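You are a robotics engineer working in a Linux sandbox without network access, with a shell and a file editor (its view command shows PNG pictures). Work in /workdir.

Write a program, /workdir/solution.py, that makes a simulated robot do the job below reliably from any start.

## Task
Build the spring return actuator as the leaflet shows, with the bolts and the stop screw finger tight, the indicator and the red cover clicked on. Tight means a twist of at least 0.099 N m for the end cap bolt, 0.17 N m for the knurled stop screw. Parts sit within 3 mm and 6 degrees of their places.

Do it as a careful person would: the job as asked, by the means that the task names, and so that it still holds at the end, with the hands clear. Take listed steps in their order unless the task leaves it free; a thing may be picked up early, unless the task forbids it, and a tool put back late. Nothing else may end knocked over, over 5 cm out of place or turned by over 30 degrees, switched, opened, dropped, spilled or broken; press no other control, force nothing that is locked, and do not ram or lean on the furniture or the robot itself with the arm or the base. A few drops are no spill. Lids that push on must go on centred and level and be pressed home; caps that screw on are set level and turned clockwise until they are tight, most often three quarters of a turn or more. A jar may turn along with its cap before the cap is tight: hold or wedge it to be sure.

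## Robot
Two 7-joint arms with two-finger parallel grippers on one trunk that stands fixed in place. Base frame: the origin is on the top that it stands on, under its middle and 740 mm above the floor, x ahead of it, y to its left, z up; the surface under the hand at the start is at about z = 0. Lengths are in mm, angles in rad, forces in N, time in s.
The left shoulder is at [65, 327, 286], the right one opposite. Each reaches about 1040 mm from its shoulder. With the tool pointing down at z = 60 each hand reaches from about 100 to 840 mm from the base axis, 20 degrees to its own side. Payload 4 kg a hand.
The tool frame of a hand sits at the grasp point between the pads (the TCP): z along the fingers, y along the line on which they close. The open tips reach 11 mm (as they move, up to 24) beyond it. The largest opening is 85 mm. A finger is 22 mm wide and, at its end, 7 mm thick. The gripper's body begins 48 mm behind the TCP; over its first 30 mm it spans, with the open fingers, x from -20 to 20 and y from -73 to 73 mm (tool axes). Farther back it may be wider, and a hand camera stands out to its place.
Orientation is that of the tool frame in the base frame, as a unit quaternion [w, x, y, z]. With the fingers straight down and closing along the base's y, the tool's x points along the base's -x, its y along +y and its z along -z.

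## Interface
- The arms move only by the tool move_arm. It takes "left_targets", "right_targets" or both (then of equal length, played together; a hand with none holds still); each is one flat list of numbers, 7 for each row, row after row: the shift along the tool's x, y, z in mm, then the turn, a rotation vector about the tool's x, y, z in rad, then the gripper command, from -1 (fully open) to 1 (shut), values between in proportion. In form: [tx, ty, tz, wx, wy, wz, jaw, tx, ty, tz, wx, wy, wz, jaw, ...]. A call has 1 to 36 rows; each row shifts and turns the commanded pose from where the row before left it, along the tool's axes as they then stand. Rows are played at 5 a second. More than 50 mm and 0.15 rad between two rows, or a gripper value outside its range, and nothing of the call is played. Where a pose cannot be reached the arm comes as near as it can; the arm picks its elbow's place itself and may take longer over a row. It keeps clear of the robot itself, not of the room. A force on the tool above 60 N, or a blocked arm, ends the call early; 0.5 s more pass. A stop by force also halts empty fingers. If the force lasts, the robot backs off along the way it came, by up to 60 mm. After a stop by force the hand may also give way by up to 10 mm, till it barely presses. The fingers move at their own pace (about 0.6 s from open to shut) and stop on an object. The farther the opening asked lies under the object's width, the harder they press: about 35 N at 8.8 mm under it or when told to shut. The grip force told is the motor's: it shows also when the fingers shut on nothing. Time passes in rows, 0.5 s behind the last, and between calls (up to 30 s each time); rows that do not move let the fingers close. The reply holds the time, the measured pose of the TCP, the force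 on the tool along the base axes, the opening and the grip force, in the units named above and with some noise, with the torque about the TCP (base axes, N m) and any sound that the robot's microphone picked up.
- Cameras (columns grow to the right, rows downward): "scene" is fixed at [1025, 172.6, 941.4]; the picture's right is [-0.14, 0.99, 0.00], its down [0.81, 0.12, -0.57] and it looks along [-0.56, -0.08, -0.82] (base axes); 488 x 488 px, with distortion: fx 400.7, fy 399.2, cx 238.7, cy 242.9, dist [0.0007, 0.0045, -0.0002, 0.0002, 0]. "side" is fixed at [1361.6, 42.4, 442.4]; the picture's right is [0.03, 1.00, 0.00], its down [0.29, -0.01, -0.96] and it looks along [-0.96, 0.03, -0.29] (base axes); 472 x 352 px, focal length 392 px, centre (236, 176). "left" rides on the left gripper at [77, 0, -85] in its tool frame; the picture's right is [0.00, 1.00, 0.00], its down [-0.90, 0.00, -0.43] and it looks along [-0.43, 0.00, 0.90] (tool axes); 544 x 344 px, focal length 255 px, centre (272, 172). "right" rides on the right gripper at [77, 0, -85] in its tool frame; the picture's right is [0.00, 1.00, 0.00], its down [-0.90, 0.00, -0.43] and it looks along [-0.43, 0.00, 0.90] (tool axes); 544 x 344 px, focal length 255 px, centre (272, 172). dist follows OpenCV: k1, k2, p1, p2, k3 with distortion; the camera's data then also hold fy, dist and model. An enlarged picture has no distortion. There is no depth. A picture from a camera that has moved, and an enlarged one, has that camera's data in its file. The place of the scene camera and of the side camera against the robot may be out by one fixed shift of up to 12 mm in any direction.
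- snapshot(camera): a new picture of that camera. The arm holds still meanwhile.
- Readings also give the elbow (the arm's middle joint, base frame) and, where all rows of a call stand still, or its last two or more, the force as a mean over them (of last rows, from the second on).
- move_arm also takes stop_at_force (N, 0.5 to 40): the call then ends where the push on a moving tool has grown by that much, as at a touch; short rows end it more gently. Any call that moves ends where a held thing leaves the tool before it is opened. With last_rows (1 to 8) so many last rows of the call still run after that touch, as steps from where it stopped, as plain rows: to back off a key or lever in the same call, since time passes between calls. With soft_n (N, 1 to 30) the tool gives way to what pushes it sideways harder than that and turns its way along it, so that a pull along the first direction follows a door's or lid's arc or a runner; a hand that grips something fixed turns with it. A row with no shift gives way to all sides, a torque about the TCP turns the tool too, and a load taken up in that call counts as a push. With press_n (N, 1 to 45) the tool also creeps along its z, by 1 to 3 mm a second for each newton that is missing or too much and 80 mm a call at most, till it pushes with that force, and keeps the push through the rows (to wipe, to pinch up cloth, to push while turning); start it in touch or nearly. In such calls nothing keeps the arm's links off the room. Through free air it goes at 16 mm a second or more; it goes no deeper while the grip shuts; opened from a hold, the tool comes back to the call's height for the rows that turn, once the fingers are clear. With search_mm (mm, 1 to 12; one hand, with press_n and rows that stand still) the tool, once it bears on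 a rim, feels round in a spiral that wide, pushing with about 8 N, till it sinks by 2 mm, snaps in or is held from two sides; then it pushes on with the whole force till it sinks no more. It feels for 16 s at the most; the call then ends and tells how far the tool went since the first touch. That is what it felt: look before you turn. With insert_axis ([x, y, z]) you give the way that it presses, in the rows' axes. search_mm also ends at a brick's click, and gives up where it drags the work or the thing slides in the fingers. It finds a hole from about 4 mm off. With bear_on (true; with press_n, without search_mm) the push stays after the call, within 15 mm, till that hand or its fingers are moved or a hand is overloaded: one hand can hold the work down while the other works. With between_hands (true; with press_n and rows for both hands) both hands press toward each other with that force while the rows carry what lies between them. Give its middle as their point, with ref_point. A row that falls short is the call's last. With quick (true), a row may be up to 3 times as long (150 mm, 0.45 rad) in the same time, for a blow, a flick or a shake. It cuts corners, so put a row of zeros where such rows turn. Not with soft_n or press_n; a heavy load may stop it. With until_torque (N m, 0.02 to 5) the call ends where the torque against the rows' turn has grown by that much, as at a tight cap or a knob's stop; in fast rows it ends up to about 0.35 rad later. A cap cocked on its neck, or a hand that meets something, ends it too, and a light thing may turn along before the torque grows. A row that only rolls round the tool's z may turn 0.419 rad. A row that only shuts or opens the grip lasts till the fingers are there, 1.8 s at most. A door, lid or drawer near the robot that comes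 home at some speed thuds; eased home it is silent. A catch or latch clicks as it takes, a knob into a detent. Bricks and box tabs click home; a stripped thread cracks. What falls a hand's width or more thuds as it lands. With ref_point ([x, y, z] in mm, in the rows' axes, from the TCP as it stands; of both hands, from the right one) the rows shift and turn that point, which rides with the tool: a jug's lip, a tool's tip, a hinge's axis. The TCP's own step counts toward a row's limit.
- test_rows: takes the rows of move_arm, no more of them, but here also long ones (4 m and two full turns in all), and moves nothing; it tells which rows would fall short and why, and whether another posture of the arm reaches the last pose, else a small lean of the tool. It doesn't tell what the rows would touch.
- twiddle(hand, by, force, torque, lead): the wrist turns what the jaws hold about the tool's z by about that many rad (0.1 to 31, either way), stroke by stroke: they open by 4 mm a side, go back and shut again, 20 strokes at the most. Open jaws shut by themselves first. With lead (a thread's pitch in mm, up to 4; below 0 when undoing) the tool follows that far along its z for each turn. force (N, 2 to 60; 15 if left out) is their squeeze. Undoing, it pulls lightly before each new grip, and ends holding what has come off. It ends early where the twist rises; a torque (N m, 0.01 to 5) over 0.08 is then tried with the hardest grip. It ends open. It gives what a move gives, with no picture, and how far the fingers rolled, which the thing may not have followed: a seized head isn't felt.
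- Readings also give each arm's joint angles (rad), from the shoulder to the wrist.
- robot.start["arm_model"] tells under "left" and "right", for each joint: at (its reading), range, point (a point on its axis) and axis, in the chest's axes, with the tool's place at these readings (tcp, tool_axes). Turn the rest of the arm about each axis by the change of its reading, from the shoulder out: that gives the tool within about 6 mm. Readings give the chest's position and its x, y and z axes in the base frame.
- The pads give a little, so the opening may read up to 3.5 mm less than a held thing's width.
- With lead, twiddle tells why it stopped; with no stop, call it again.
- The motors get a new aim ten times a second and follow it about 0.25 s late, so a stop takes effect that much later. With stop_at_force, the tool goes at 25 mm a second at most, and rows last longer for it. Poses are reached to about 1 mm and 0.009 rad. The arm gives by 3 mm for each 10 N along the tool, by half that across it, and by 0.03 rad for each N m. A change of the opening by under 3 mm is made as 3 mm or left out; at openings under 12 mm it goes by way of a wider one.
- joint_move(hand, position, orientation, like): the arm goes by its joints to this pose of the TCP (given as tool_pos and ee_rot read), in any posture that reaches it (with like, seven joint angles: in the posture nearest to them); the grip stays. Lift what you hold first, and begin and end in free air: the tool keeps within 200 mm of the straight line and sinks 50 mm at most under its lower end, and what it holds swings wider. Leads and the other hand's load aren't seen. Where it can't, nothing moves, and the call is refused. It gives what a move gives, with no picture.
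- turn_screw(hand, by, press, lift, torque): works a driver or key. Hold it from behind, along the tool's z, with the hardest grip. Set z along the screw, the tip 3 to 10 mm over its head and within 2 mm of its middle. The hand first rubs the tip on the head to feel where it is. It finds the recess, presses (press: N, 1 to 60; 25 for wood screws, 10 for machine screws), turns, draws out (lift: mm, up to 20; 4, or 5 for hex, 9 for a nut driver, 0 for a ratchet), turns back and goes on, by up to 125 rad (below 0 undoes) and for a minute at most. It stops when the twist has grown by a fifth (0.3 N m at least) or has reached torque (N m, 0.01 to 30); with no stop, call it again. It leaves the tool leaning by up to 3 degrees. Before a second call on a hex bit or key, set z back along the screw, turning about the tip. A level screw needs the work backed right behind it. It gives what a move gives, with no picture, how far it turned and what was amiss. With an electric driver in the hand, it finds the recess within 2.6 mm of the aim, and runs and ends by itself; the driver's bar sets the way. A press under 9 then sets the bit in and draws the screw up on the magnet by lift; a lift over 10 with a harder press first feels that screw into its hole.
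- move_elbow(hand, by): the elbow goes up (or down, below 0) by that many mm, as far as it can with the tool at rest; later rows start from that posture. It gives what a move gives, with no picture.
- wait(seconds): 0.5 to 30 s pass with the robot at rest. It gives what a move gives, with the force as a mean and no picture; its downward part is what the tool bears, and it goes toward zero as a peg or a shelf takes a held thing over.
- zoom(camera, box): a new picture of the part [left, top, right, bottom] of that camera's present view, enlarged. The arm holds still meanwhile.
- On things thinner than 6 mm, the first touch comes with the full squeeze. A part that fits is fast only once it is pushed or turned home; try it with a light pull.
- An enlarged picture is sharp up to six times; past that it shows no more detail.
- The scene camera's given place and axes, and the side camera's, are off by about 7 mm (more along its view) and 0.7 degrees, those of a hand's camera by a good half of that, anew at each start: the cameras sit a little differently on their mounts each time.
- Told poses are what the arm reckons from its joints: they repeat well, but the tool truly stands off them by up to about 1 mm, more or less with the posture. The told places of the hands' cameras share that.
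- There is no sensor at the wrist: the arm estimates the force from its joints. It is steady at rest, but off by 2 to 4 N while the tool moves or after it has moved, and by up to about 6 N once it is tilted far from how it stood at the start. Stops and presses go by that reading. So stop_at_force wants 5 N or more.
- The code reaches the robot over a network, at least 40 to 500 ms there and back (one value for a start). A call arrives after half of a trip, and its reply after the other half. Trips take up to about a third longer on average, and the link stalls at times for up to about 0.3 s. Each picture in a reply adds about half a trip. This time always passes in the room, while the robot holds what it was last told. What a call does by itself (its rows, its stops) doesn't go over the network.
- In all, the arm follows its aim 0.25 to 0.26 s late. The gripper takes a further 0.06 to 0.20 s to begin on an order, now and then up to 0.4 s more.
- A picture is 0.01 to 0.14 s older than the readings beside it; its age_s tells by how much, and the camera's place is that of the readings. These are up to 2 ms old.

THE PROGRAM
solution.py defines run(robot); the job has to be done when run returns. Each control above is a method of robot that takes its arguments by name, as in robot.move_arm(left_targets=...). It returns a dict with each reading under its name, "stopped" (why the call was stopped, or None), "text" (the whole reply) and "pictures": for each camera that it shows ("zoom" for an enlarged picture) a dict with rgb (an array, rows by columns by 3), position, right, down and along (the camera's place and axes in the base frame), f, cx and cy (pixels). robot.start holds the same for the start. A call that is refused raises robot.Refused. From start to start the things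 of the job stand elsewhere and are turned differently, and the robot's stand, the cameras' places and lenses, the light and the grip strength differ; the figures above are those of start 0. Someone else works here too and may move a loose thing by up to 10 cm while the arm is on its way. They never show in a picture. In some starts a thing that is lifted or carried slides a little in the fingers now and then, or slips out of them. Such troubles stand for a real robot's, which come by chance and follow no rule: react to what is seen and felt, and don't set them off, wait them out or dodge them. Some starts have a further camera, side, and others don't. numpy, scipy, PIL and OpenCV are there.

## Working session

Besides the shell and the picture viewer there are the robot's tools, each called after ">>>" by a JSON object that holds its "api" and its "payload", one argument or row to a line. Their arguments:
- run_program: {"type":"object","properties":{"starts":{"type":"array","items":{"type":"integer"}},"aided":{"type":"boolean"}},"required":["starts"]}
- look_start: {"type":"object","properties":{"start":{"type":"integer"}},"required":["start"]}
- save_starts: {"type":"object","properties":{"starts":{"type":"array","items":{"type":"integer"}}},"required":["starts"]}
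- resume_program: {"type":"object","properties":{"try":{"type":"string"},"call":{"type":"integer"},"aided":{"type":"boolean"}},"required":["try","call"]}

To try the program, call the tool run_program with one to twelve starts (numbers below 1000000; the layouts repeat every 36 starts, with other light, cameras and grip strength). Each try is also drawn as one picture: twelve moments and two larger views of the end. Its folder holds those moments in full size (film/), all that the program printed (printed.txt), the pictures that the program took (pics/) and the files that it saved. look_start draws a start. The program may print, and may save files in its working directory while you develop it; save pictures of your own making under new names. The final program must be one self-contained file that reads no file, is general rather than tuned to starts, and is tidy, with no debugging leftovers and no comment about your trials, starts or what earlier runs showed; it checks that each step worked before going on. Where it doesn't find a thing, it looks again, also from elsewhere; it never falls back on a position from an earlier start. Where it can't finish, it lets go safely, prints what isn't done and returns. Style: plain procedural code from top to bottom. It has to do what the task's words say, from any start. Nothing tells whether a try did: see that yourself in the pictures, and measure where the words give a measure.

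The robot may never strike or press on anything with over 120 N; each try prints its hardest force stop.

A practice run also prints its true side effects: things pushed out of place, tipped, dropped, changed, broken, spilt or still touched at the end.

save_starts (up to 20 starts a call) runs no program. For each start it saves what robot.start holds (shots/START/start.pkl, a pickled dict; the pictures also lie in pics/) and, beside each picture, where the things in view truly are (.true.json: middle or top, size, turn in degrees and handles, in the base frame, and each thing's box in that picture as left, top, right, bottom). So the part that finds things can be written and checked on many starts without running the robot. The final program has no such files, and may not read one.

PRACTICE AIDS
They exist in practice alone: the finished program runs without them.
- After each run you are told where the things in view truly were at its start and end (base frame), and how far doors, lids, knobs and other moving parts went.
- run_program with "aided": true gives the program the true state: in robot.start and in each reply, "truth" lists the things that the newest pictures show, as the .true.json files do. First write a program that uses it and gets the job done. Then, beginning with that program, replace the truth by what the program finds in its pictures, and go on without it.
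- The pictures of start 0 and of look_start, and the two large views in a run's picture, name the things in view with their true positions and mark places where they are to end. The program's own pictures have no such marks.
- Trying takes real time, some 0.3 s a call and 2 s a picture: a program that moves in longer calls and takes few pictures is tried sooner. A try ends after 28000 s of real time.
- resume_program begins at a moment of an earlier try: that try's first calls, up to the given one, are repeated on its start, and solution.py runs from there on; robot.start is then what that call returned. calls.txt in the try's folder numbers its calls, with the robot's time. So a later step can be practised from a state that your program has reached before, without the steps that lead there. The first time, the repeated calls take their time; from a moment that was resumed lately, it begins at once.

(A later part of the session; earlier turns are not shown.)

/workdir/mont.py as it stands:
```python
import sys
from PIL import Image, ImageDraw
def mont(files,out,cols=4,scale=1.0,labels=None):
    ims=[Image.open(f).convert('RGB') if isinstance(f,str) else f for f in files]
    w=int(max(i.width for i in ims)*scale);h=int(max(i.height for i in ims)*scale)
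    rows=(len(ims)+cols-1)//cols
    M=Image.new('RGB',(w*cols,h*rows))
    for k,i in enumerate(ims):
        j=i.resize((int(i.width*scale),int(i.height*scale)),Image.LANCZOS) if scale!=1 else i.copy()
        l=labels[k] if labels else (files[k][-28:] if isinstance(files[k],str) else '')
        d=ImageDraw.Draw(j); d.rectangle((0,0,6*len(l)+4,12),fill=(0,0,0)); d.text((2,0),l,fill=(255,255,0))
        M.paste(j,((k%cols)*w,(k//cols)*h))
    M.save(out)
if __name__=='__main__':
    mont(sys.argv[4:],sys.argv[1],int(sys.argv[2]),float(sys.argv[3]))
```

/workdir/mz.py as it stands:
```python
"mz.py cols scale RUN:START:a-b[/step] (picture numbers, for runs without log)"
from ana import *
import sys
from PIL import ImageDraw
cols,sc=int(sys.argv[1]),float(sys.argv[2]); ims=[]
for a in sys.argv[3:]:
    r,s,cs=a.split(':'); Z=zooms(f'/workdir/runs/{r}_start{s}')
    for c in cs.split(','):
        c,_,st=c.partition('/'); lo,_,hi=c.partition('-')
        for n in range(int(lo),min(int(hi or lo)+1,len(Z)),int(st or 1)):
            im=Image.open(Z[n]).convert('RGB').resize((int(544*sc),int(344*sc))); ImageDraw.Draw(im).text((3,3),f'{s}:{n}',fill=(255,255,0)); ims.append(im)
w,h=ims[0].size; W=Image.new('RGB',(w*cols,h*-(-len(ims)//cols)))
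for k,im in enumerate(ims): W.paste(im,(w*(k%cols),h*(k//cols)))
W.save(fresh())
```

>>> {"api": "run_program", "payload": {
  "starts": [80,83,86,87,88,89,90,91,96,99,101]
}}

```text
start 80: the program ran to its end; ended at 2358 s after 853 calls; force stops 0; side effects: none; picture: runs/030_start80/film.png
truly, at the start (base frame, mm): actuator pinion middle [573.0, 219.0, 19.0], turned 45.0 degrees; pinion bush middle [609.0, 265.0, 23.0], turned 45.0 degrees; thrust collar middle [650.0, 297.0, 21.0], turned 45.0 degrees; actuator piston middle [34.0, -159.0, 18.0], turned -20.0 degrees; return spring middle [336.0, -124.0, 19.0], turned -148.0 degrees; return spring middle [322.0, 1.0, 25.0], turned -107.0 degrees; return spring middle [207.0, 116.0, 19.0], turned -10.0 degrees; return spring middle [98.0, 101.0, 19.0], turned 84.0 degrees; return spring middle [395.0, 88.0, 19.0], turned -25.0 degrees; return spring middle [255.0, 73.0, 19.0], turned 84.0 degrees; end cap seal middle [138.0, 4.0, 17.0], turned 45.0 degrees; actuator end cap middle [501.0, 58.0, 26.0], turned -158.0 degrees; sealing washer middle [517.0, 331.0, 16.0], turned 45.0 degrees; indicator cap middle [689.0, 335.0, 25.0], turned 45.0 degrees; end cap bolt middle [430.0, 345.0, 34.0], turned 45.0 degrees; end cap bolt middle [462.0, 378.0, 34.0], turned 45.0 degrees
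truly, at the end (base frame, mm): actuator pinion middle [375.0, 191.0, 100.0], turned 45.0 degrees; pinion bush middle [397.0, 168.0, 100.0], turned 45.0 degrees; thrust collar middle [408.0, 158.0, 99.0], turned 45.0 degrees; actuator piston middle [364.0, 201.0, 125.0], turned 45.0 degrees; return spring middle [346.0, 183.0, 163.0], turned -89.0 degrees; return spring middle [339.0, 207.0, 163.0], turned 110.0 degrees; return spring middle [381.0, 218.0, 163.0], turned 117.0 degrees; return spring middle [388.0, 195.0, 163.0], turned -25.0 degrees; return spring middle [370.0, 177.0, 163.0], turned 144.0 degrees; end cap seal middle [364.0, 202.0, 152.0], turned 165.0 degrees; actuator end cap middle [364.0, 202.0, 180.0], turned -135.0 degrees; sealing washer middle [364.0, 201.0, 205.0], turned 75.0 degrees; indicator cap middle [417.0, 149.0, 99.0], turned 45.0 degrees; end cap bolt middle [313.0, 202.0, 170.0], turned 65.0 degrees; end cap bolt middle [415.0, 202.0, 170.0], turned 27.0 degrees; end cap bolt middle [364.0, 151.0, 170.0], turned 9.0 degrees
The actuator is built.

start 83: the program ran to its end; ended at 2473 s after 878 calls; force stops 0; side effects: none; picture: runs/030_start83/film.png
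truly, at the start (base frame, mm): actuator pinion middle [573.0, 219.0, 19.0], turned 45.0 degrees; pinion bush middle [610.0, 264.0, 23.0], turned 45.0 degrees; thrust collar middle [651.0, 297.0, 21.0], turned 45.0 degrees; actuator piston middle [239.0, 83.0, 18.0], turned -22.0 degrees; return spring middle [444.0, 130.0, 19.0], turned 35.0 degrees; return spring middle [183.0, 154.0, 19.0], turned -151.0 degrees; return spring middle [86.0, -107.0, 19.0], turned -19.0 degrees; return spring middle [278.0, -168.0, 19.0], turned -66.0 degrees; return spring middle [90.0, 185.0, 19.0], turned 8.0 degrees; return spring middle [414.0, 60.0, 19.0], turned 105.0 degrees; end cap seal middle [138.0, 4.0, 17.0], turned 45.0 degrees; actuator end cap middle [222.0, 291.0, 26.0], turned 23.0 degrees; sealing washer middle [518.0, 331.0, 16.0], turned 45.0 degrees; indicator cap middle [689.0, 335.0, 25.0], turned 45.0 degrees; end cap bolt middle [430.0, 345.0, 34.0], turned 45.0 degrees; end cap bolt middle [462.0, 378.0, 34.0], turned 45.0 degrees
truly, at the end (base frame, mm): actuator pinion middle [375.0, 191.0, 99.0], turned 45.0 degrees; pinion bush middle [398.0, 168.0, 100.0], turned 45.0 degrees; thrust collar middle [408.0, 158.0, 99.0], turned 45.0 degrees; actuator piston middle [364.0, 201.0, 125.0], turned 45.0 degrees; return spring middle [388.0, 194.0, 163.0], turned -177.0 degrees; return spring middle [371.0, 177.0, 163.0], turned -150.0 degrees; return spring middle [382.0, 219.0, 163.0], turned 27.0 degrees; return spring middle [357.0, 225.0, 163.0], turned 54.0 degrees; return spring middle [340.0, 208.0, 163.0], turned 57.0 degrees; return spring middle [346.0, 184.0, 163.0], turned 159.0 degrees; end cap seal middle [365.0, 201.0, 152.0], turned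 106.0 degrees; actuator end cap middle [364.0, 202.0, 180.0], turned -46.0 degrees; sealing washer middle [364.0, 201.0, 205.0], turned 60.0 degrees; indicator cap middle [417.0, 149.0, 99.0], turned 45.0 degrees; end cap bolt middle [364.0, 252.0, 170.0], turned 80.0 degrees; end cap bolt middle [364.0, 151.0, 170.0], turned 19.0 degrees
The actuator is built.

start 86: the program ran to its end; ended at 2614 s after 918 calls; force stops 0; side effects: none; picture: runs/030_start86/film.png
truly, at the start (base frame, mm): actuator pinion middle [573.0, 149.0, 19.0], turned 45.0 degrees; pinion bush middle [609.0, 194.0, 23.0], turned 45.0 degrees; thrust collar middle [650.0, 227.0, 21.0], turned 45.0 degrees; actuator piston middle [398.0, -157.0, 18.0], turned -44.0 degrees; return spring middle [197.0, -278.0, 19.0], turned 11.0 degrees; return spring middle [539.0, 47.0, 19.0], turned -22.0 degrees; return spring middle [463.0, 50.0, 19.0], turned 60.0 degrees; return spring middle [443.0, -42.0, 19.0], turned -67.0 degrees; return spring middle [109.0, -252.0, 19.0], turned -121.0 degrees; end cap seal middle [138.0, -67.0, 17.0], turned 45.0 degrees; actuator end cap middle [177.0, 75.0, 26.0], turned 113.0 degrees; sealing washer middle [517.0, 260.0, 16.0], turned 45.0 degrees; indicator cap middle [689.0, 265.0, 25.0], turned 45.0 degrees; end cap bolt middle [430.0, 275.0, 34.0], turned 45.0 degrees; end cap bolt middle [462.0, 307.0, 34.0], turned 45.0 degrees; end cap bolt middle [495.0, 340.0, 34.0], turned 45.0 degrees
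truly, at the end (base frame, mm): actuator pinion middle [375.0, 120.0, 99.0], turned 45.0 degrees; pinion bush middle [397.0, 98.0, 100.0], turned 45.0 degrees; thrust collar middle [408.0, 87.0, 99.0], turned 45.0 degrees; actuator piston middle [365.0, 131.0, 125.0], turned 45.0 degrees; return spring middle [340.0, 137.0, 163.0], turned 11.0 degrees; return spring middle [389.0, 124.0, 163.0], turned -21.0 degrees; return spring middle [347.0, 113.0, 163.0], turned 75.0 degrees; return spring middle [358.0, 155.0, 163.0], turned -97.0 degrees; return spring middle [382.0, 149.0, 163.0], turned -154.0 degrees; end cap seal middle [365.0, 131.0, 152.0], turned 105.0 degrees; actuator end cap middle [364.0, 131.0, 180.0], turned 135.0 degrees; sealing washer middle [365.0, 131.0, 205.0], turned 59.0 degrees; indicator cap middle [417.0, 78.0, 99.0], turned 45.0 degrees; end cap bolt middle [313.0, 131.0, 170.0], turned -12.0 degrees; end cap bolt middle [415.0, 131.0, 170.0], turned 12.0 degrees; end cap bolt middle [364.0, 80.0, 170.0], turned -7.0 degrees
Trying again: a move was cut short (stopped in row 3 (left hand): the held thing left the tool; the commanded pose is now the measured one).
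The actuator is built.

start 87: the program ran to its end; ended at 2217 s after 850 calls; force stops 0; side effects: none; picture: runs/030_start87/film.png
truly, at the start (base frame, mm): actuator pinion middle [573.0, 148.0, 19.0], turned 45.0 degrees; pinion bush middle [610.0, 194.0, 23.0], turned 45.0 degrees; thrust collar middle [651.0, 226.0, 21.0], turned 45.0 degrees; actuator piston middle [307.0, 1.0, 18.0], turned 22.0 degrees; return spring middle [385.0, -205.0, 19.0], turned 116.0 degrees; return spring middle [286.0, -206.0, 19.0], turned -122.0 degrees; return spring middle [157.0, 59.0, 19.0], turned -88.0 degrees; return spring middle [57.0, -144.0, 19.0], turned 165.0 degrees; return spring middle [87.0, -190.0, 19.0], turned -16.0 degrees; return spring middle [276.0, 147.0, 19.0], turned -124.0 degrees; end cap seal middle [138.0, -67.0, 17.0], turned 45.0 degrees; actuator end cap middle [466.0, -76.0, 26.0], turned -133.0 degrees; sealing washer middle [518.0, 260.0, 16.0], turned 45.0 degrees; indicator cap middle [689.0, 264.0, 25.0], turned 45.0 degrees; end cap bolt middle [430.0, 274.0, 34.0], turned 45.0 degrees; end cap bolt middle [462.0, 307.0, 34.0], turned 45.0 degrees
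truly, at the end (base frame, mm): actuator pinion middle [375.0, 120.0, 99.0], turned 45.0 degrees; pinion bush middle [397.0, 98.0, 100.0], turned 45.0 degrees; thrust collar middle [408.0, 87.0, 99.0], turned 45.0 degrees; actuator piston middle [364.0, 130.0, 125.0], turned 45.0 degrees; return spring middle [388.0, 123.0, 163.0], turned 146.0 degrees; return spring middle [358.0, 154.0, 163.0], turned -17.0 degrees; return spring middle [371.0, 106.0, 163.0], turned 19.0 degrees; return spring middle [340.0, 137.0, 163.0], turned -31.0 degrees; return spring middle [382.0, 148.0, 163.0], turned -25.0 degrees; return spring middle [346.0, 112.0, 163.0], turned -109.0 degrees; end cap seal middle [364.0, 130.0, 152.0], turned 164.0 degrees; actuator end cap middle [365.0, 130.0, 180.0], turned -135.0 degrees; sealing washer middle [364.0, 130.0, 205.0], turned 60.0 degrees; indicator cap middle [417.0, 78.0, 99.0], turned 45.0 degrees; end cap bolt middle [313.0, 131.0, 170.0], turned -12.0 degrees; end cap bolt middle [415.0, 131.0, 170.0], turned 19.0 degrees
The actuator is built.

start 88: the program ran to its end; ended at 2195 s after 845 calls; force stops 0; side effects: none; picture: runs/030_start88/film.png
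truly, at the start (base frame, mm): actuator pinion middle [573.0, 219.0, 19.0], turned 45.0 degrees; pinion bush middle [609.0, 265.0, 23.0], turned 45.0 degrees; thrust collar middle [650.0, 297.0, 21.0], turned 45.0 degrees; actuator piston middle [494.0, 91.0, 18.0], turned 42.0 degrees; return spring middle [220.0, 188.0, 19.0], turned -158.0 degrees; return spring middle [419.0, 43.0, 19.0], turned 92.0 degrees; return spring middle [237.0, 27.0, 19.0], turned -132.0 degrees; return spring middle [377.0, 110.0, 19.0], turned -46.0 degrees; return spring middle [171.0, 186.0, 19.0], turned -169.0 degrees; return spring middle [424.0, -41.0, 19.0], turned -8.0 degrees; end cap seal middle [138.0, 4.0, 17.0], turned 45.0 degrees; actuator end cap middle [281.0, -182.0, 26.0], turned 40.0 degrees; sealing washer middle [517.0, 331.0, 16.0], turned 45.0 degrees; indicator cap middle [689.0, 335.0, 25.0], turned 45.0 degrees; end cap bolt middle [430.0, 345.0, 34.0], turned 45.0 degrees; end cap bolt middle [462.0, 378.0, 34.0], turned 45.0 degrees
truly, at the end (base frame, mm): actuator pinion middle [375.0, 191.0, 99.0], turned 45.0 degrees; pinion bush middle [398.0, 169.0, 100.0], turned 45.0 degrees; thrust collar middle [408.0, 158.0, 99.0], turned 45.0 degrees; actuator piston middle [364.0, 201.0, 125.0], turned 46.0 degrees; return spring middle [340.0, 207.0, 163.0], turned -143.0 degrees; return spring middle [347.0, 183.0, 163.0], turned 153.0 degrees; return spring middle [371.0, 177.0, 163.0], turned -56.0 degrees; return spring middle [357.0, 225.0, 163.0], turned -59.0 degrees; return spring middle [382.0, 219.0, 163.0], turned -125.0 degrees; return spring middle [388.0, 196.0, 163.0], turned 22.0 degrees; end cap seal middle [365.0, 201.0, 152.0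], turned 45.0 degrees; actuator end cap middle [364.0, 202.0, 180.0], turned 45.0 degrees; sealing washer middle [364.0, 202.0, 205.0], turned 74.0 degrees; indicator cap middle [417.0, 149.0, 99.0], turned 45.0 degrees; end cap bolt middle [364.0, 253.0, 170.0], turned 18.0 degrees; end cap bolt middle [364.0, 151.0, 170.0], turned 15.0 degrees
The actuator is built.

start 89: the program ran to its end; ended at 521 s after 304 calls; force stops 0; side effects: act indicator on the floor; picture: runs/030_start89/film.png
truly, at the start (base frame, mm): actuator pinion middle [573.0, 148.0, 19.0], turned 45.0 degrees; pinion bush middle [610.0, 194.0, 23.0], turned 45.0 degrees; thrust collar middle [651.0, 226.0, 21.0], turned 45.0 degrees; actuator piston middle [270.0, 216.0, 18.0], turned 164.0 degrees; return spring middle [136.0, 144.0, 19.0], turned -160.0 degrees; return spring middle [293.0, -280.0, 19.0], turned 10.0 degrees; return spring middle [215.0, 81.0, 19.0], turned 36.0 degrees; return spring middle [407.0, -55.0, 8.0], turned 133.0 degrees; return spring middle [249.0, 12.0, 19.0], turned -171.0 degrees; return spring middle [351.0, -177.0, 19.0], turned -51.0 degrees; end cap seal middle [138.0, -67.0, 17.0], turned 45.0 degrees; actuator end cap middle [481.0, 72.0, 26.0], turned 38.0 degrees; sealing washer middle [518.0, 260.0, 16.0], turned 45.0 degrees; indicator cap middle [689.0, 264.0, 25.0], turned 45.0 degrees; end cap bolt middle [430.0, 274.0, 34.0], turned 45.0 degrees; end cap bolt middle [462.0, 307.0, 34.0], turned 45.0 degrees
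truly, at the end (base frame, mm): actuator pinion middle [375.0, 120.0, 99.0], turned 45.0 degrees; pinion bush middle [398.0, 98.0, 100.0], turned 45.0 degrees; thrust collar middle [408.0, 87.0, 99.0], turned 45.0 degrees; actuator piston middle [270.0, 216.0, 18.0], turned 164.0 degrees; return spring middle [136.0, 144.0, 19.0], turned -160.0 degrees; return spring middle [293.0, -280.0, 19.0], turned 10.0 degrees; return spring middle [215.0, 81.0, 19.0], turned 36.0 degrees; return spring middle [407.0, -55.0, 8.0], turned 133.0 degrees; return spring middle [249.0, 12.0, 19.0], turned -171.0 degrees; return spring middle [351.0, -177.0, 19.0], turned -51.0 degrees; end cap seal middle [138.0, -67.0, 17.0], turned 45.0 degrees; actuator end cap middle [481.0, 72.0, 26.0], turned 38.0 degrees; sealing washer middle [518.0, 260.0, 16.0], turned 45.0 degrees; indicator cap middle [2273.0, 205.0, -721.0], turned 157.0 degrees; end cap bolt middle [430.0, 274.0, 34.0], turned 45.0 degrees; end cap bolt middle [462.0, 307.0, 34.0], turned 45.0 degrees
Trying again: a move was cut short (stopped in row 1 (left hand): the held thing left the tool; the commanded pose is now the measured one).
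Stopped: no indicator was found.
Not done: indicator, piston, springs, seal, end cap, bolts, washer, stop screw, cover.

start 90: the program ran to its end; ended at 3120 s after 1181 calls; force stops 0; side effects: none; picture: runs/030_start90/film.png
truly, at the start (base frame, mm): actuator pinion middle [573.0, 219.0, 19.0], turned 45.0 degrees; pinion bush middle [610.0, 264.0, 23.0], turned 45.0 degrees; thrust collar middle [651.0, 297.0, 21.0], turned 45.0 degrees; actuator piston middle [284.0, 20.0, 47.0], turned 116.0 degrees; return spring middle [408.0, 55.0, 19.0], turned 167.0 degrees; return spring middle [109.0, -137.0, 19.0], turned 132.0 degrees; return spring middle [186.0, -250.0, 19.0], turned 25.0 degrees; return spring middle [336.0, -128.0, 19.0], turned -140.0 degrees; return spring middle [426.0, 13.0, 19.0], turned -130.0 degrees; return spring middle [421.0, 127.0, 19.0], turned 40.0 degrees; end cap seal middle [138.0, 4.0, 17.0], turned 45.0 degrees; actuator end cap middle [507.0, 88.0, 26.0], turned -36.0 degrees; sealing washer middle [518.0, 331.0, 16.0], turned 45.0 degrees; indicator cap middle [689.0, 335.0, 25.0], turned 45.0 degrees; end cap bolt middle [430.0, 345.0, 34.0], turned 45.0 degrees; end cap bolt middle [462.0, 378.0, 34.0], turned 45.0 degrees
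truly, at the end (base frame, mm): actuator pinion middle [375.0, 191.0, 99.0], turned 45.0 degrees; pinion bush middle [398.0, 168.0, 100.0], turned 44.0 degrees; thrust collar middle [408.0, 157.0, 99.0], turned 45.0 degrees; actuator piston middle [365.0, 201.0, 125.0], turned 45.0 degrees; return spring middle [358.0, 226.0, 163.0], turned 137.0 degrees; return spring middle [340.0, 208.0, 163.0], turned -78.0 degrees; return spring middle [382.0, 219.0, 163.0], turned 27.0 degrees; return spring middle [371.0, 177.0, 163.0], turned -65.0 degrees; return spring middle [388.0, 195.0, 163.0], turned -100.0 degrees; return spring middle [347.0, 184.0, 163.0], turned 40.0 degrees; end cap seal middle [365.0, 201.0, 152.0], turned 74.0 degrees; actuator end cap middle [364.0, 201.0, 180.0], turned -45.0 degrees; sealing washer middle [364.0, 201.0, 205.0], turned 75.0 degrees; indicator cap middle [417.0, 149.0, 99.0], turned 45.0 degrees; end cap bolt middle [364.0, 252.0, 170.0], turned 80.0 degrees; end cap bolt middle [364.0, 151.0, 170.0], turned 13.0 degrees
Trying again: a move was cut short (stopped (left hand): the held thing left the tool; the commanded pose is now the measured one).
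Trying again: the indicator did not go in.
Taking another way: it found no way there; nothing moved.
Taking another way: it found no way there; nothing moved.
Taking another way: it found no way there; nothing moved.
Taking another way: it found no way there; nothing moved.
Trying again: no clear way leads to a pose.
Trying again: a move was cut short (stopped in row 2 (left hand): the held thing left the tool; the commanded pose is now the measured one).
Trying again: a move was cut short (stopped in row 3 (left hand): the held thing left the tool; the commanded pose is now the measured one).
Taking another way: it found no way there; nothing moved.
Taking another way: it found no way there; nothing moved.
Trying again: a move was cut short (stopped in row 2 (left hand): the held thing left the tool; the commanded pose is now the measured one).
The actuator is built.

start 91: the program ran to its end; ended at 2380 s after 867 calls; force stops 0; side effects: none; picture: runs/030_start91/film.png
truly, at the start (base frame, mm): actuator pinion middle [608.0, 184.0, 19.0], turned 45.0 degrees; pinion bush middle [645.0, 229.0, 23.0], turned 45.0 degrees; thrust collar middle [686.0, 262.0, 21.0], turned 45.0 degrees; actuator piston middle [529.0, 116.0, 29.0], turned -2.0 degrees; return spring middle [309.0, -202.0, 19.0], turned 91.0 degrees; return spring middle [513.0, 34.0, 19.0], turned -71.0 degrees; return spring middle [141.0, -209.0, 19.0], turned -8.0 degrees; return spring middle [438.0, 11.0, 19.0], turned -16.0 degrees; return spring middle [233.0, 177.0, 19.0], turned -80.0 degrees; return spring middle [190.0, 134.0, 19.0], turned 81.0 degrees; end cap seal middle [174.0, -35.0, 17.0], turned 45.0 degrees; actuator end cap middle [250.0,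 77.0, 26.0], turned -50.0 degrees; sealing washer middle [553.0, 296.0, 16.0], turned 45.0 degrees; indicator cap middle [724.0, 300.0, 25.0], turned 45.0 degrees; end cap bolt middle [465.0, 310.0, 34.0], turned 45.0 degrees; end cap bolt middle [498.0, 342.0, 34.0], turned 45.0 degrees
truly, at the end (base frame, mm): actuator pinion middle [410.0, 156.0, 99.0], turned 45.0 degrees; pinion bush middle [433.0, 133.0, 100.0], turned 45.0 degrees; thrust collar middle [444.0, 122.0, 99.0], turned 45.0 degrees; actuator piston middle [400.0, 166.0, 125.0], turned 45.0 degrees; return spring middle [394.0, 191.0, 163.0], turned -164.0 degrees; return spring middle [424.0, 159.0, 163.0], turned -41.0 degrees; return spring middle [417.0, 184.0, 163.0], turned 7.0 degrees; return spring middle [383.0, 148.0, 163.0], turned 41.0 degrees; return spring middle [376.0, 173.0, 163.0], turned -67.0 degrees; end cap seal middle [400.0, 166.0, 152.0], turned -75.0 degrees; actuator end cap middle [400.0, 166.0, 180.0], turned -45.0 degrees; sealing washer middle [400.0, 166.0, 205.0], turned 60.0 degrees; indicator cap middle [452.0, 114.0, 99.0], turned 45.0 degrees; end cap bolt middle [349.0, 166.0, 170.0], turned 63.0 degrees; end cap bolt middle [450.0, 166.0, 170.0], turned 87.0 degrees; end cap bolt middle [400.0, 115.0, 170.0], turned 9.0 degrees
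The actuator is built.

start 96: the program ran to its end; ended at 3467 s after 1411 calls; force stops 0; side effects: none; picture: runs/030_start96/film.png
truly, at the start (base frame, mm): actuator pinion middle [608.0, 184.0, 19.0], turned 45.0 degrees; pinion bush middle [645.0, 229.0, 23.0], turned 45.0 degrees; thrust collar middle [686.0, 262.0, 21.0], turned 45.0 degrees; actuator piston middle [533.0, 25.0, 18.0], turned -35.0 degrees; return spring middle [375.0, -210.0, 19.0], turned 50.0 degrees; return spring middle [328.0, -14.0, 25.0], turned 84.0 degrees; return spring middle [413.0, -180.0, 19.0], turned 119.0 degrees; return spring middle [303.0, 33.0, 19.0], turned 16.0 degrees; return spring middle [197.0, -217.0, 19.0], turned 143.0 degrees; return spring middle [280.0, 103.0, 19.0], turned 53.0 degrees; end cap seal middle [173.0, -32.0, 17.0], turned 45.0 degrees; actuator end cap middle [454.0, -100.0, 26.0], turned -57.0 degrees; sealing washer middle [553.0, 296.0, 16.0], turned 45.0 degrees; indicator cap middle [724.0, 300.0, 25.0], turned 45.0 degrees; end cap bolt middle [465.0, 310.0, 34.0], turned 45.0 degrees; end cap bolt middle [498.0, 342.0, 34.0], turned 45.0 degrees
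truly, at the end (base frame, mm): actuator pinion middle [412.0, 154.0, 100.0], turned 45.0 degrees; pinion bush middle [433.0, 133.0, 100.0], turned 45.0 degrees; thrust collar middle [444.0, 121.0, 99.0], turned 43.0 degrees; actuator piston middle [400.0, 166.0, 125.0], turned 44.0 degrees; return spring middle [382.0, 148.0, 163.0], turned 109.0 degrees; return spring middle [394.0, 191.0, 163.0], turned -52.0 degrees; return spring middle [424.0, 159.0, 163.0], turned 148.0 degrees; return spring middle [406.0, 141.0, 163.0], turned 90.0 degrees; return spring middle [418.0, 183.0, 163.0], turned 142.0 degrees; end cap seal middle [399.0, 166.0, 152.0], turned -73.0 degrees; actuator end cap middle [399.0, 166.0, 180.0], turned 134.0 degrees; sealing washer middle [400.0, 166.0, 205.0], turned 74.0 degrees; indicator cap middle [454.0, 112.0, 99.0], turned -135.0 degrees; end cap bolt middle [400.0, 217.0, 170.0], turned 19.0 degrees; end cap bolt middle [400.0, 115.0, 170.0], turned 74.0 degrees; end cap bolt middle [349.0, 166.0, 170.0], turned 68.0 degrees
Trying again: a move was cut short (stopped (left hand): the held thing left the tool; the commanded pose is now the measured one).
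Trying again: a move was cut short (stopped (left hand): the held thing left the tool; the commanded pose is now the measured one).
Trying again: a move was cut short (stopped in row 3 (left hand): the held thing left the tool; the commanded pose is now the measured one).
Trying again: a move was cut short (stopped in row 3 (left hand): the held thing left the tool; the commanded pose is now the measured one).
Taking another way: it found no way there; nothing moved.
Taking another way: it found no way there; nothing moved.
Trying again: a move was cut short (stopped (left hand): the held thing left the tool; the commanded pose is now the measured one).
Trying again: a move was cut short (stopped in row 3 (left hand): the held thing left the tool; the commanded pose is now the measured one).
Trying again: a move was cut short (stopped (left hand): the held thing left the tool; the commanded pose is now the measured one).
Trying again: the fingers did not close on the washer.
Trying again: the fingers did not close on the washer.
Trying again: the fingers did not close on the washer.
Trying again: a move was cut short (stopped (left hand): the held thing left the tool; the commanded pose is now the measured one).
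Trying again: a move was cut short (stopped (left hand): the held thing left the tool; the commanded pose is now the measured one).
The actuator is built.

start 99: the program ran to its end; ended at 2793 s after 933 calls; force stops 0; side effects: none; picture: runs/030_start99/film.png
truly, at the start (base frame, mm): actuator pinion middle [573.0, 148.0, 19.0], turned 45.0 degrees; pinion bush middle [610.0, 194.0, 23.0], turned 45.0 degrees; thrust collar middle [651.0, 226.0, 21.0], turned 45.0 degrees; actuator piston middle [356.0, -200.0, 18.0], turned 34.0 degrees; return spring middle [253.0, -282.0, 19.0], turned 134.0 degrees; return spring middle [296.0, 68.0, 19.0], turned -44.0 degrees; return spring middle [427.0, 88.0, 19.0], turned 140.0 degrees; return spring middle [183.0, 173.0, 19.0], turned -118.0 degrees; return spring middle [284.0, -8.0, 19.0], turned 90.0 degrees; return spring middle [172.0, -128.0, 19.0], turned -124.0 degrees; end cap seal middle [138.0, -67.0, 17.0], turned 45.0 degrees; actuator end cap middle [59.0, -162.0, 26.0], turned 42.0 degrees; sealing washer middle [518.0, 260.0, 16.0], turned 45.0 degrees; indicator cap middle [689.0, 264.0, 25.0], turned 45.0 degrees; end cap bolt middle [430.0, 274.0, 34.0], turned 45.0 degrees; end cap bolt middle [462.0, 307.0, 34.0], turned 45.0 degrees
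truly, at the end (base frame, mm): actuator pinion middle [375.0, 120.0, 99.0], turned 45.0 degrees; pinion bush middle [398.0, 98.0, 100.0], turned 45.0 degrees; thrust collar middle [408.0, 87.0, 99.0], turned 45.0 degrees; actuator piston middle [365.0, 130.0, 125.0], turned 46.0 degrees; return spring middle [382.0, 148.0, 163.0], turned -148.0 degrees; return spring middle [347.0, 113.0, 163.0], turned 91.0 degrees; return spring middle [389.0, 125.0, 163.0], turned 142.0 degrees; return spring middle [340.0, 137.0, 163.0], turned -89.0 degrees; return spring middle [357.0, 155.0, 163.0], turned -180.0 degrees; return spring middle [371.0, 106.0, 163.0], turned -20.0 degrees; end cap seal middle [365.0, 130.0, 152.0], turned 44.0 degrees; actuator end cap middle [364.0, 131.0, 180.0], turned -45.0 degrees; sealing washer middle [363.0, 131.0, 205.0], turned -1.0 degrees; indicator cap middle [417.0, 78.0, 99.0], turned 45.0 degrees; end cap bolt middle [364.0, 182.0, 170.0], turned 2.0 degrees; end cap bolt middle [364.0, 80.0, 170.0], turned 1.0 degrees
Trying again: the fingers did not close on the washer.
Trying again: a move was cut short (stopped in row 3 (left hand): the held thing left the tool; the commanded pose is now the measured one).
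Trying again: the fingers did not close on the washer.
The actuator is built.

start 101: the program ran to its end; ended at 1465 s after 837 calls; force stops 1, the hardest at 60 N; side effects: none; picture: runs/030_start101/film.png
truly, at the start (base frame, mm): actuator pinion middle [608.0, 184.0, 19.0], turned 45.0 degrees; pinion bush middle [645.0, 229.0, 23.0], turned 45.0 degrees; thrust collar middle [686.0, 262.0, 21.0], turned 45.0 degrees; actuator piston middle [284.0, 249.0, 18.0], turned 118.0 degrees; return spring middle [446.0, 68.0, 19.0], turned -112.0 degrees; return spring middle [169.0, -166.0, 19.0], turned -30.0 degrees; return spring middle [526.0, 39.0, 19.0], turned 71.0 degrees; return spring middle [491.0, -92.0, 19.0], turned 142.0 degrees; return spring middle [497.0, -37.0, 19.0], turned -162.0 degrees; return spring middle [352.0, -61.0, 25.0], turned -120.0 degrees; end cap seal middle [172.0, -26.0, 17.0], turned 45.0 degrees; actuator end cap middle [252.0, 77.0, 26.0], turned -115.0 degrees; sealing washer middle [553.0, 296.0, 16.0], turned 45.0 degrees; indicator cap middle [724.0, 300.0, 25.0], turned 45.0 degrees; end cap bolt middle [465.0, 310.0, 34.0], turned 45.0 degrees; end cap bolt middle [498.0, 342.0, 34.0], turned 45.0 degrees
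truly, at the end (base frame, mm): actuator pinion middle [410.0, 156.0, 99.0], turned 45.0 degrees; pinion bush middle [433.0, 133.0, 100.0], turned 45.0 degrees; thrust collar middle [443.0, 123.0, 99.0], turned 45.0 degrees; actuator piston middle [399.0, 166.0, 125.0], turned 42.0 degrees; return spring middle [405.0, 142.0, 163.0], turned -56.0 degrees; return spring middle [418.0, 183.0, 163.0], turned 11.0 degrees; return spring middle [423.0, 159.0, 163.0], turned 97.0 degrees; return spring middle [394.0, 191.0, 163.0], turned -132.0 degrees; return spring middle [381.0, 150.0, 163.0], turned -106.0 degrees; return spring middle [375.0, 175.0, 163.0], turned 57.0 degrees; end cap seal middle [174.0, -32.0, 17.0], turned -123.0 degrees; actuator end cap middle [252.0, 77.0, 26.0], turned -115.0 degrees; sealing washer middle [553.0, 296.0, 16.0], turned 45.0 degrees; indicator cap middle [452.0, 114.0, 99.0], turned 45.0 degrees; end cap bolt middle [465.0, 310.0, 34.0], turned 45.0 degrees; end cap bolt middle [498.0, 342.0, 34.0], turned 45.0 degrees
Trying again: the fingers did not close on the seal.
Trying again: a move was cut short (stopped in row 1 (left hand): the held thing left the tool; the commanded pose is now the measured one).
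Trying again: the fingers did not close on the seal.
Trying again: a move was cut short (stopped in row 3 (left hand): the held thing left the tool; the commanded pose is now the measured one).
Stopped: the seal could not be fitted.
Not done: seal, end cap, bolts, washer, stop screw, cover.
```

```bash
cd /workdir; cat >> ana.py <<'EOF'
def rays(pic, uv):
    xy = (np.asarray(uv, float) - pic["centre"]) / pic["f"]
    return np.concatenate([xy, np.ones_like(xy[..., :1])], -1) @ pic["axes"].T
EOF
ls runs/030_start101/pics | wc -l; python3 mz.py 12 0.27 030:101:126-330/2
```

```text
524
```

View /workdir/v/a.png

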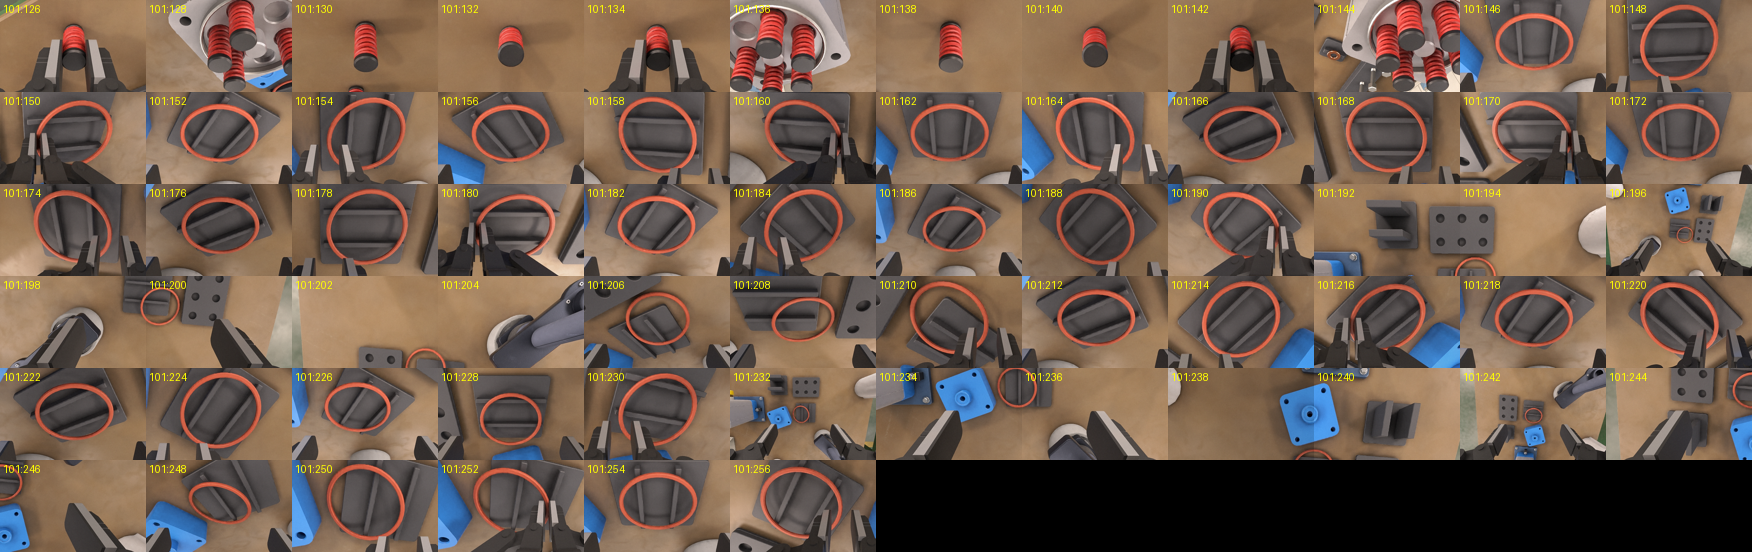

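```bash
cd /workdir; ls; wc -l src/*.py solution.py
```

```text
ana.py
bak
cal0.npy
cal0.py
drops.py
ed.py
exp
fake.py
keep_final_A.py
keep_final_B.py
keep_final_C.py
keep_final_D.py
lg.py
lib0.py
mc.py
mk.sh
mkdrop.py
mont.py
mv.py
mz.py
nt.sh
off.py
pics
res.py
runs
shots
sol.py
solution.py
sp.py
src
start0
t1.py
t2.py
t3.py
t4.py
t5.py
t6.py
t7.py
t8.py
t9.py
t_a.py
t_b.py
tab.py
tf.py
tk.py
tp.py
tq.py
tq10.py
tq11.py
tq2.py
tq3.py
tq4.py
tq5.py
tq6.py
tq7.py
tq8.py
tq9.py
tr.py
truth.py
tz.py
tz2.py
tz3.py
tz4.py
tz5.py
tz6.py
tz7.py
tz8.py
v
vw.py
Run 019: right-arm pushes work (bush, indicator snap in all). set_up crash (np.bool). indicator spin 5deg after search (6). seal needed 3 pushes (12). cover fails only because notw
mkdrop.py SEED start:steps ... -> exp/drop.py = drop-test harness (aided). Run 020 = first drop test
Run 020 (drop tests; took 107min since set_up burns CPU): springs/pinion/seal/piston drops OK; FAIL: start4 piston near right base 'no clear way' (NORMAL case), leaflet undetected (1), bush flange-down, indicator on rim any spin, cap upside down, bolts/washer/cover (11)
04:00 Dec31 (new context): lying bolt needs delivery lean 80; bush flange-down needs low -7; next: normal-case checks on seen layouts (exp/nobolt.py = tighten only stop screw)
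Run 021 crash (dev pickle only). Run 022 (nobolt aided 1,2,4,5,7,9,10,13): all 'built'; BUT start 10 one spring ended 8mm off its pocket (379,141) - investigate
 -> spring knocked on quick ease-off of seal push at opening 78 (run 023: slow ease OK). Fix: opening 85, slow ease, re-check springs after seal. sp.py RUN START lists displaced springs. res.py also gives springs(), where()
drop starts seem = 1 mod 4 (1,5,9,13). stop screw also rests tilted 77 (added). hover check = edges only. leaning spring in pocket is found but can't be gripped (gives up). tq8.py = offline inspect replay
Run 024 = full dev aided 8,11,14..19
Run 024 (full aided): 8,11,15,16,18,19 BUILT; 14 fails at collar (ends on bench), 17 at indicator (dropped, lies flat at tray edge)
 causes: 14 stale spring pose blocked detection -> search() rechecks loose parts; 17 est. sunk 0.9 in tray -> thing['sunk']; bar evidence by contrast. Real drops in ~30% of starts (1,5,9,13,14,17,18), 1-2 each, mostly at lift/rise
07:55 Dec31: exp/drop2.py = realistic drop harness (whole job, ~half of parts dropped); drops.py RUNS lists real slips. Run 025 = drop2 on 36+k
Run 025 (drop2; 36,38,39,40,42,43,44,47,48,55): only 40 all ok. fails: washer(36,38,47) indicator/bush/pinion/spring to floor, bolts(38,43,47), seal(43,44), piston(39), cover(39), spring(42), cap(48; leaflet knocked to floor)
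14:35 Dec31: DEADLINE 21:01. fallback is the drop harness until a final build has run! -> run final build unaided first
14:31 Run 026 = FINAL build A (keep_final_A.py, bak/src_A) unaided 20..29
   225 src/10_base.py
   217 src/20_shapes.py
   214 src/30_vision.py
   221 src/40_motion.py
   280 src/50_find.py
   332 src/55_look.py
   454 src/60_grasp.py
   352 src/70_steps.py
  2277 solution.py
  4572 total
```

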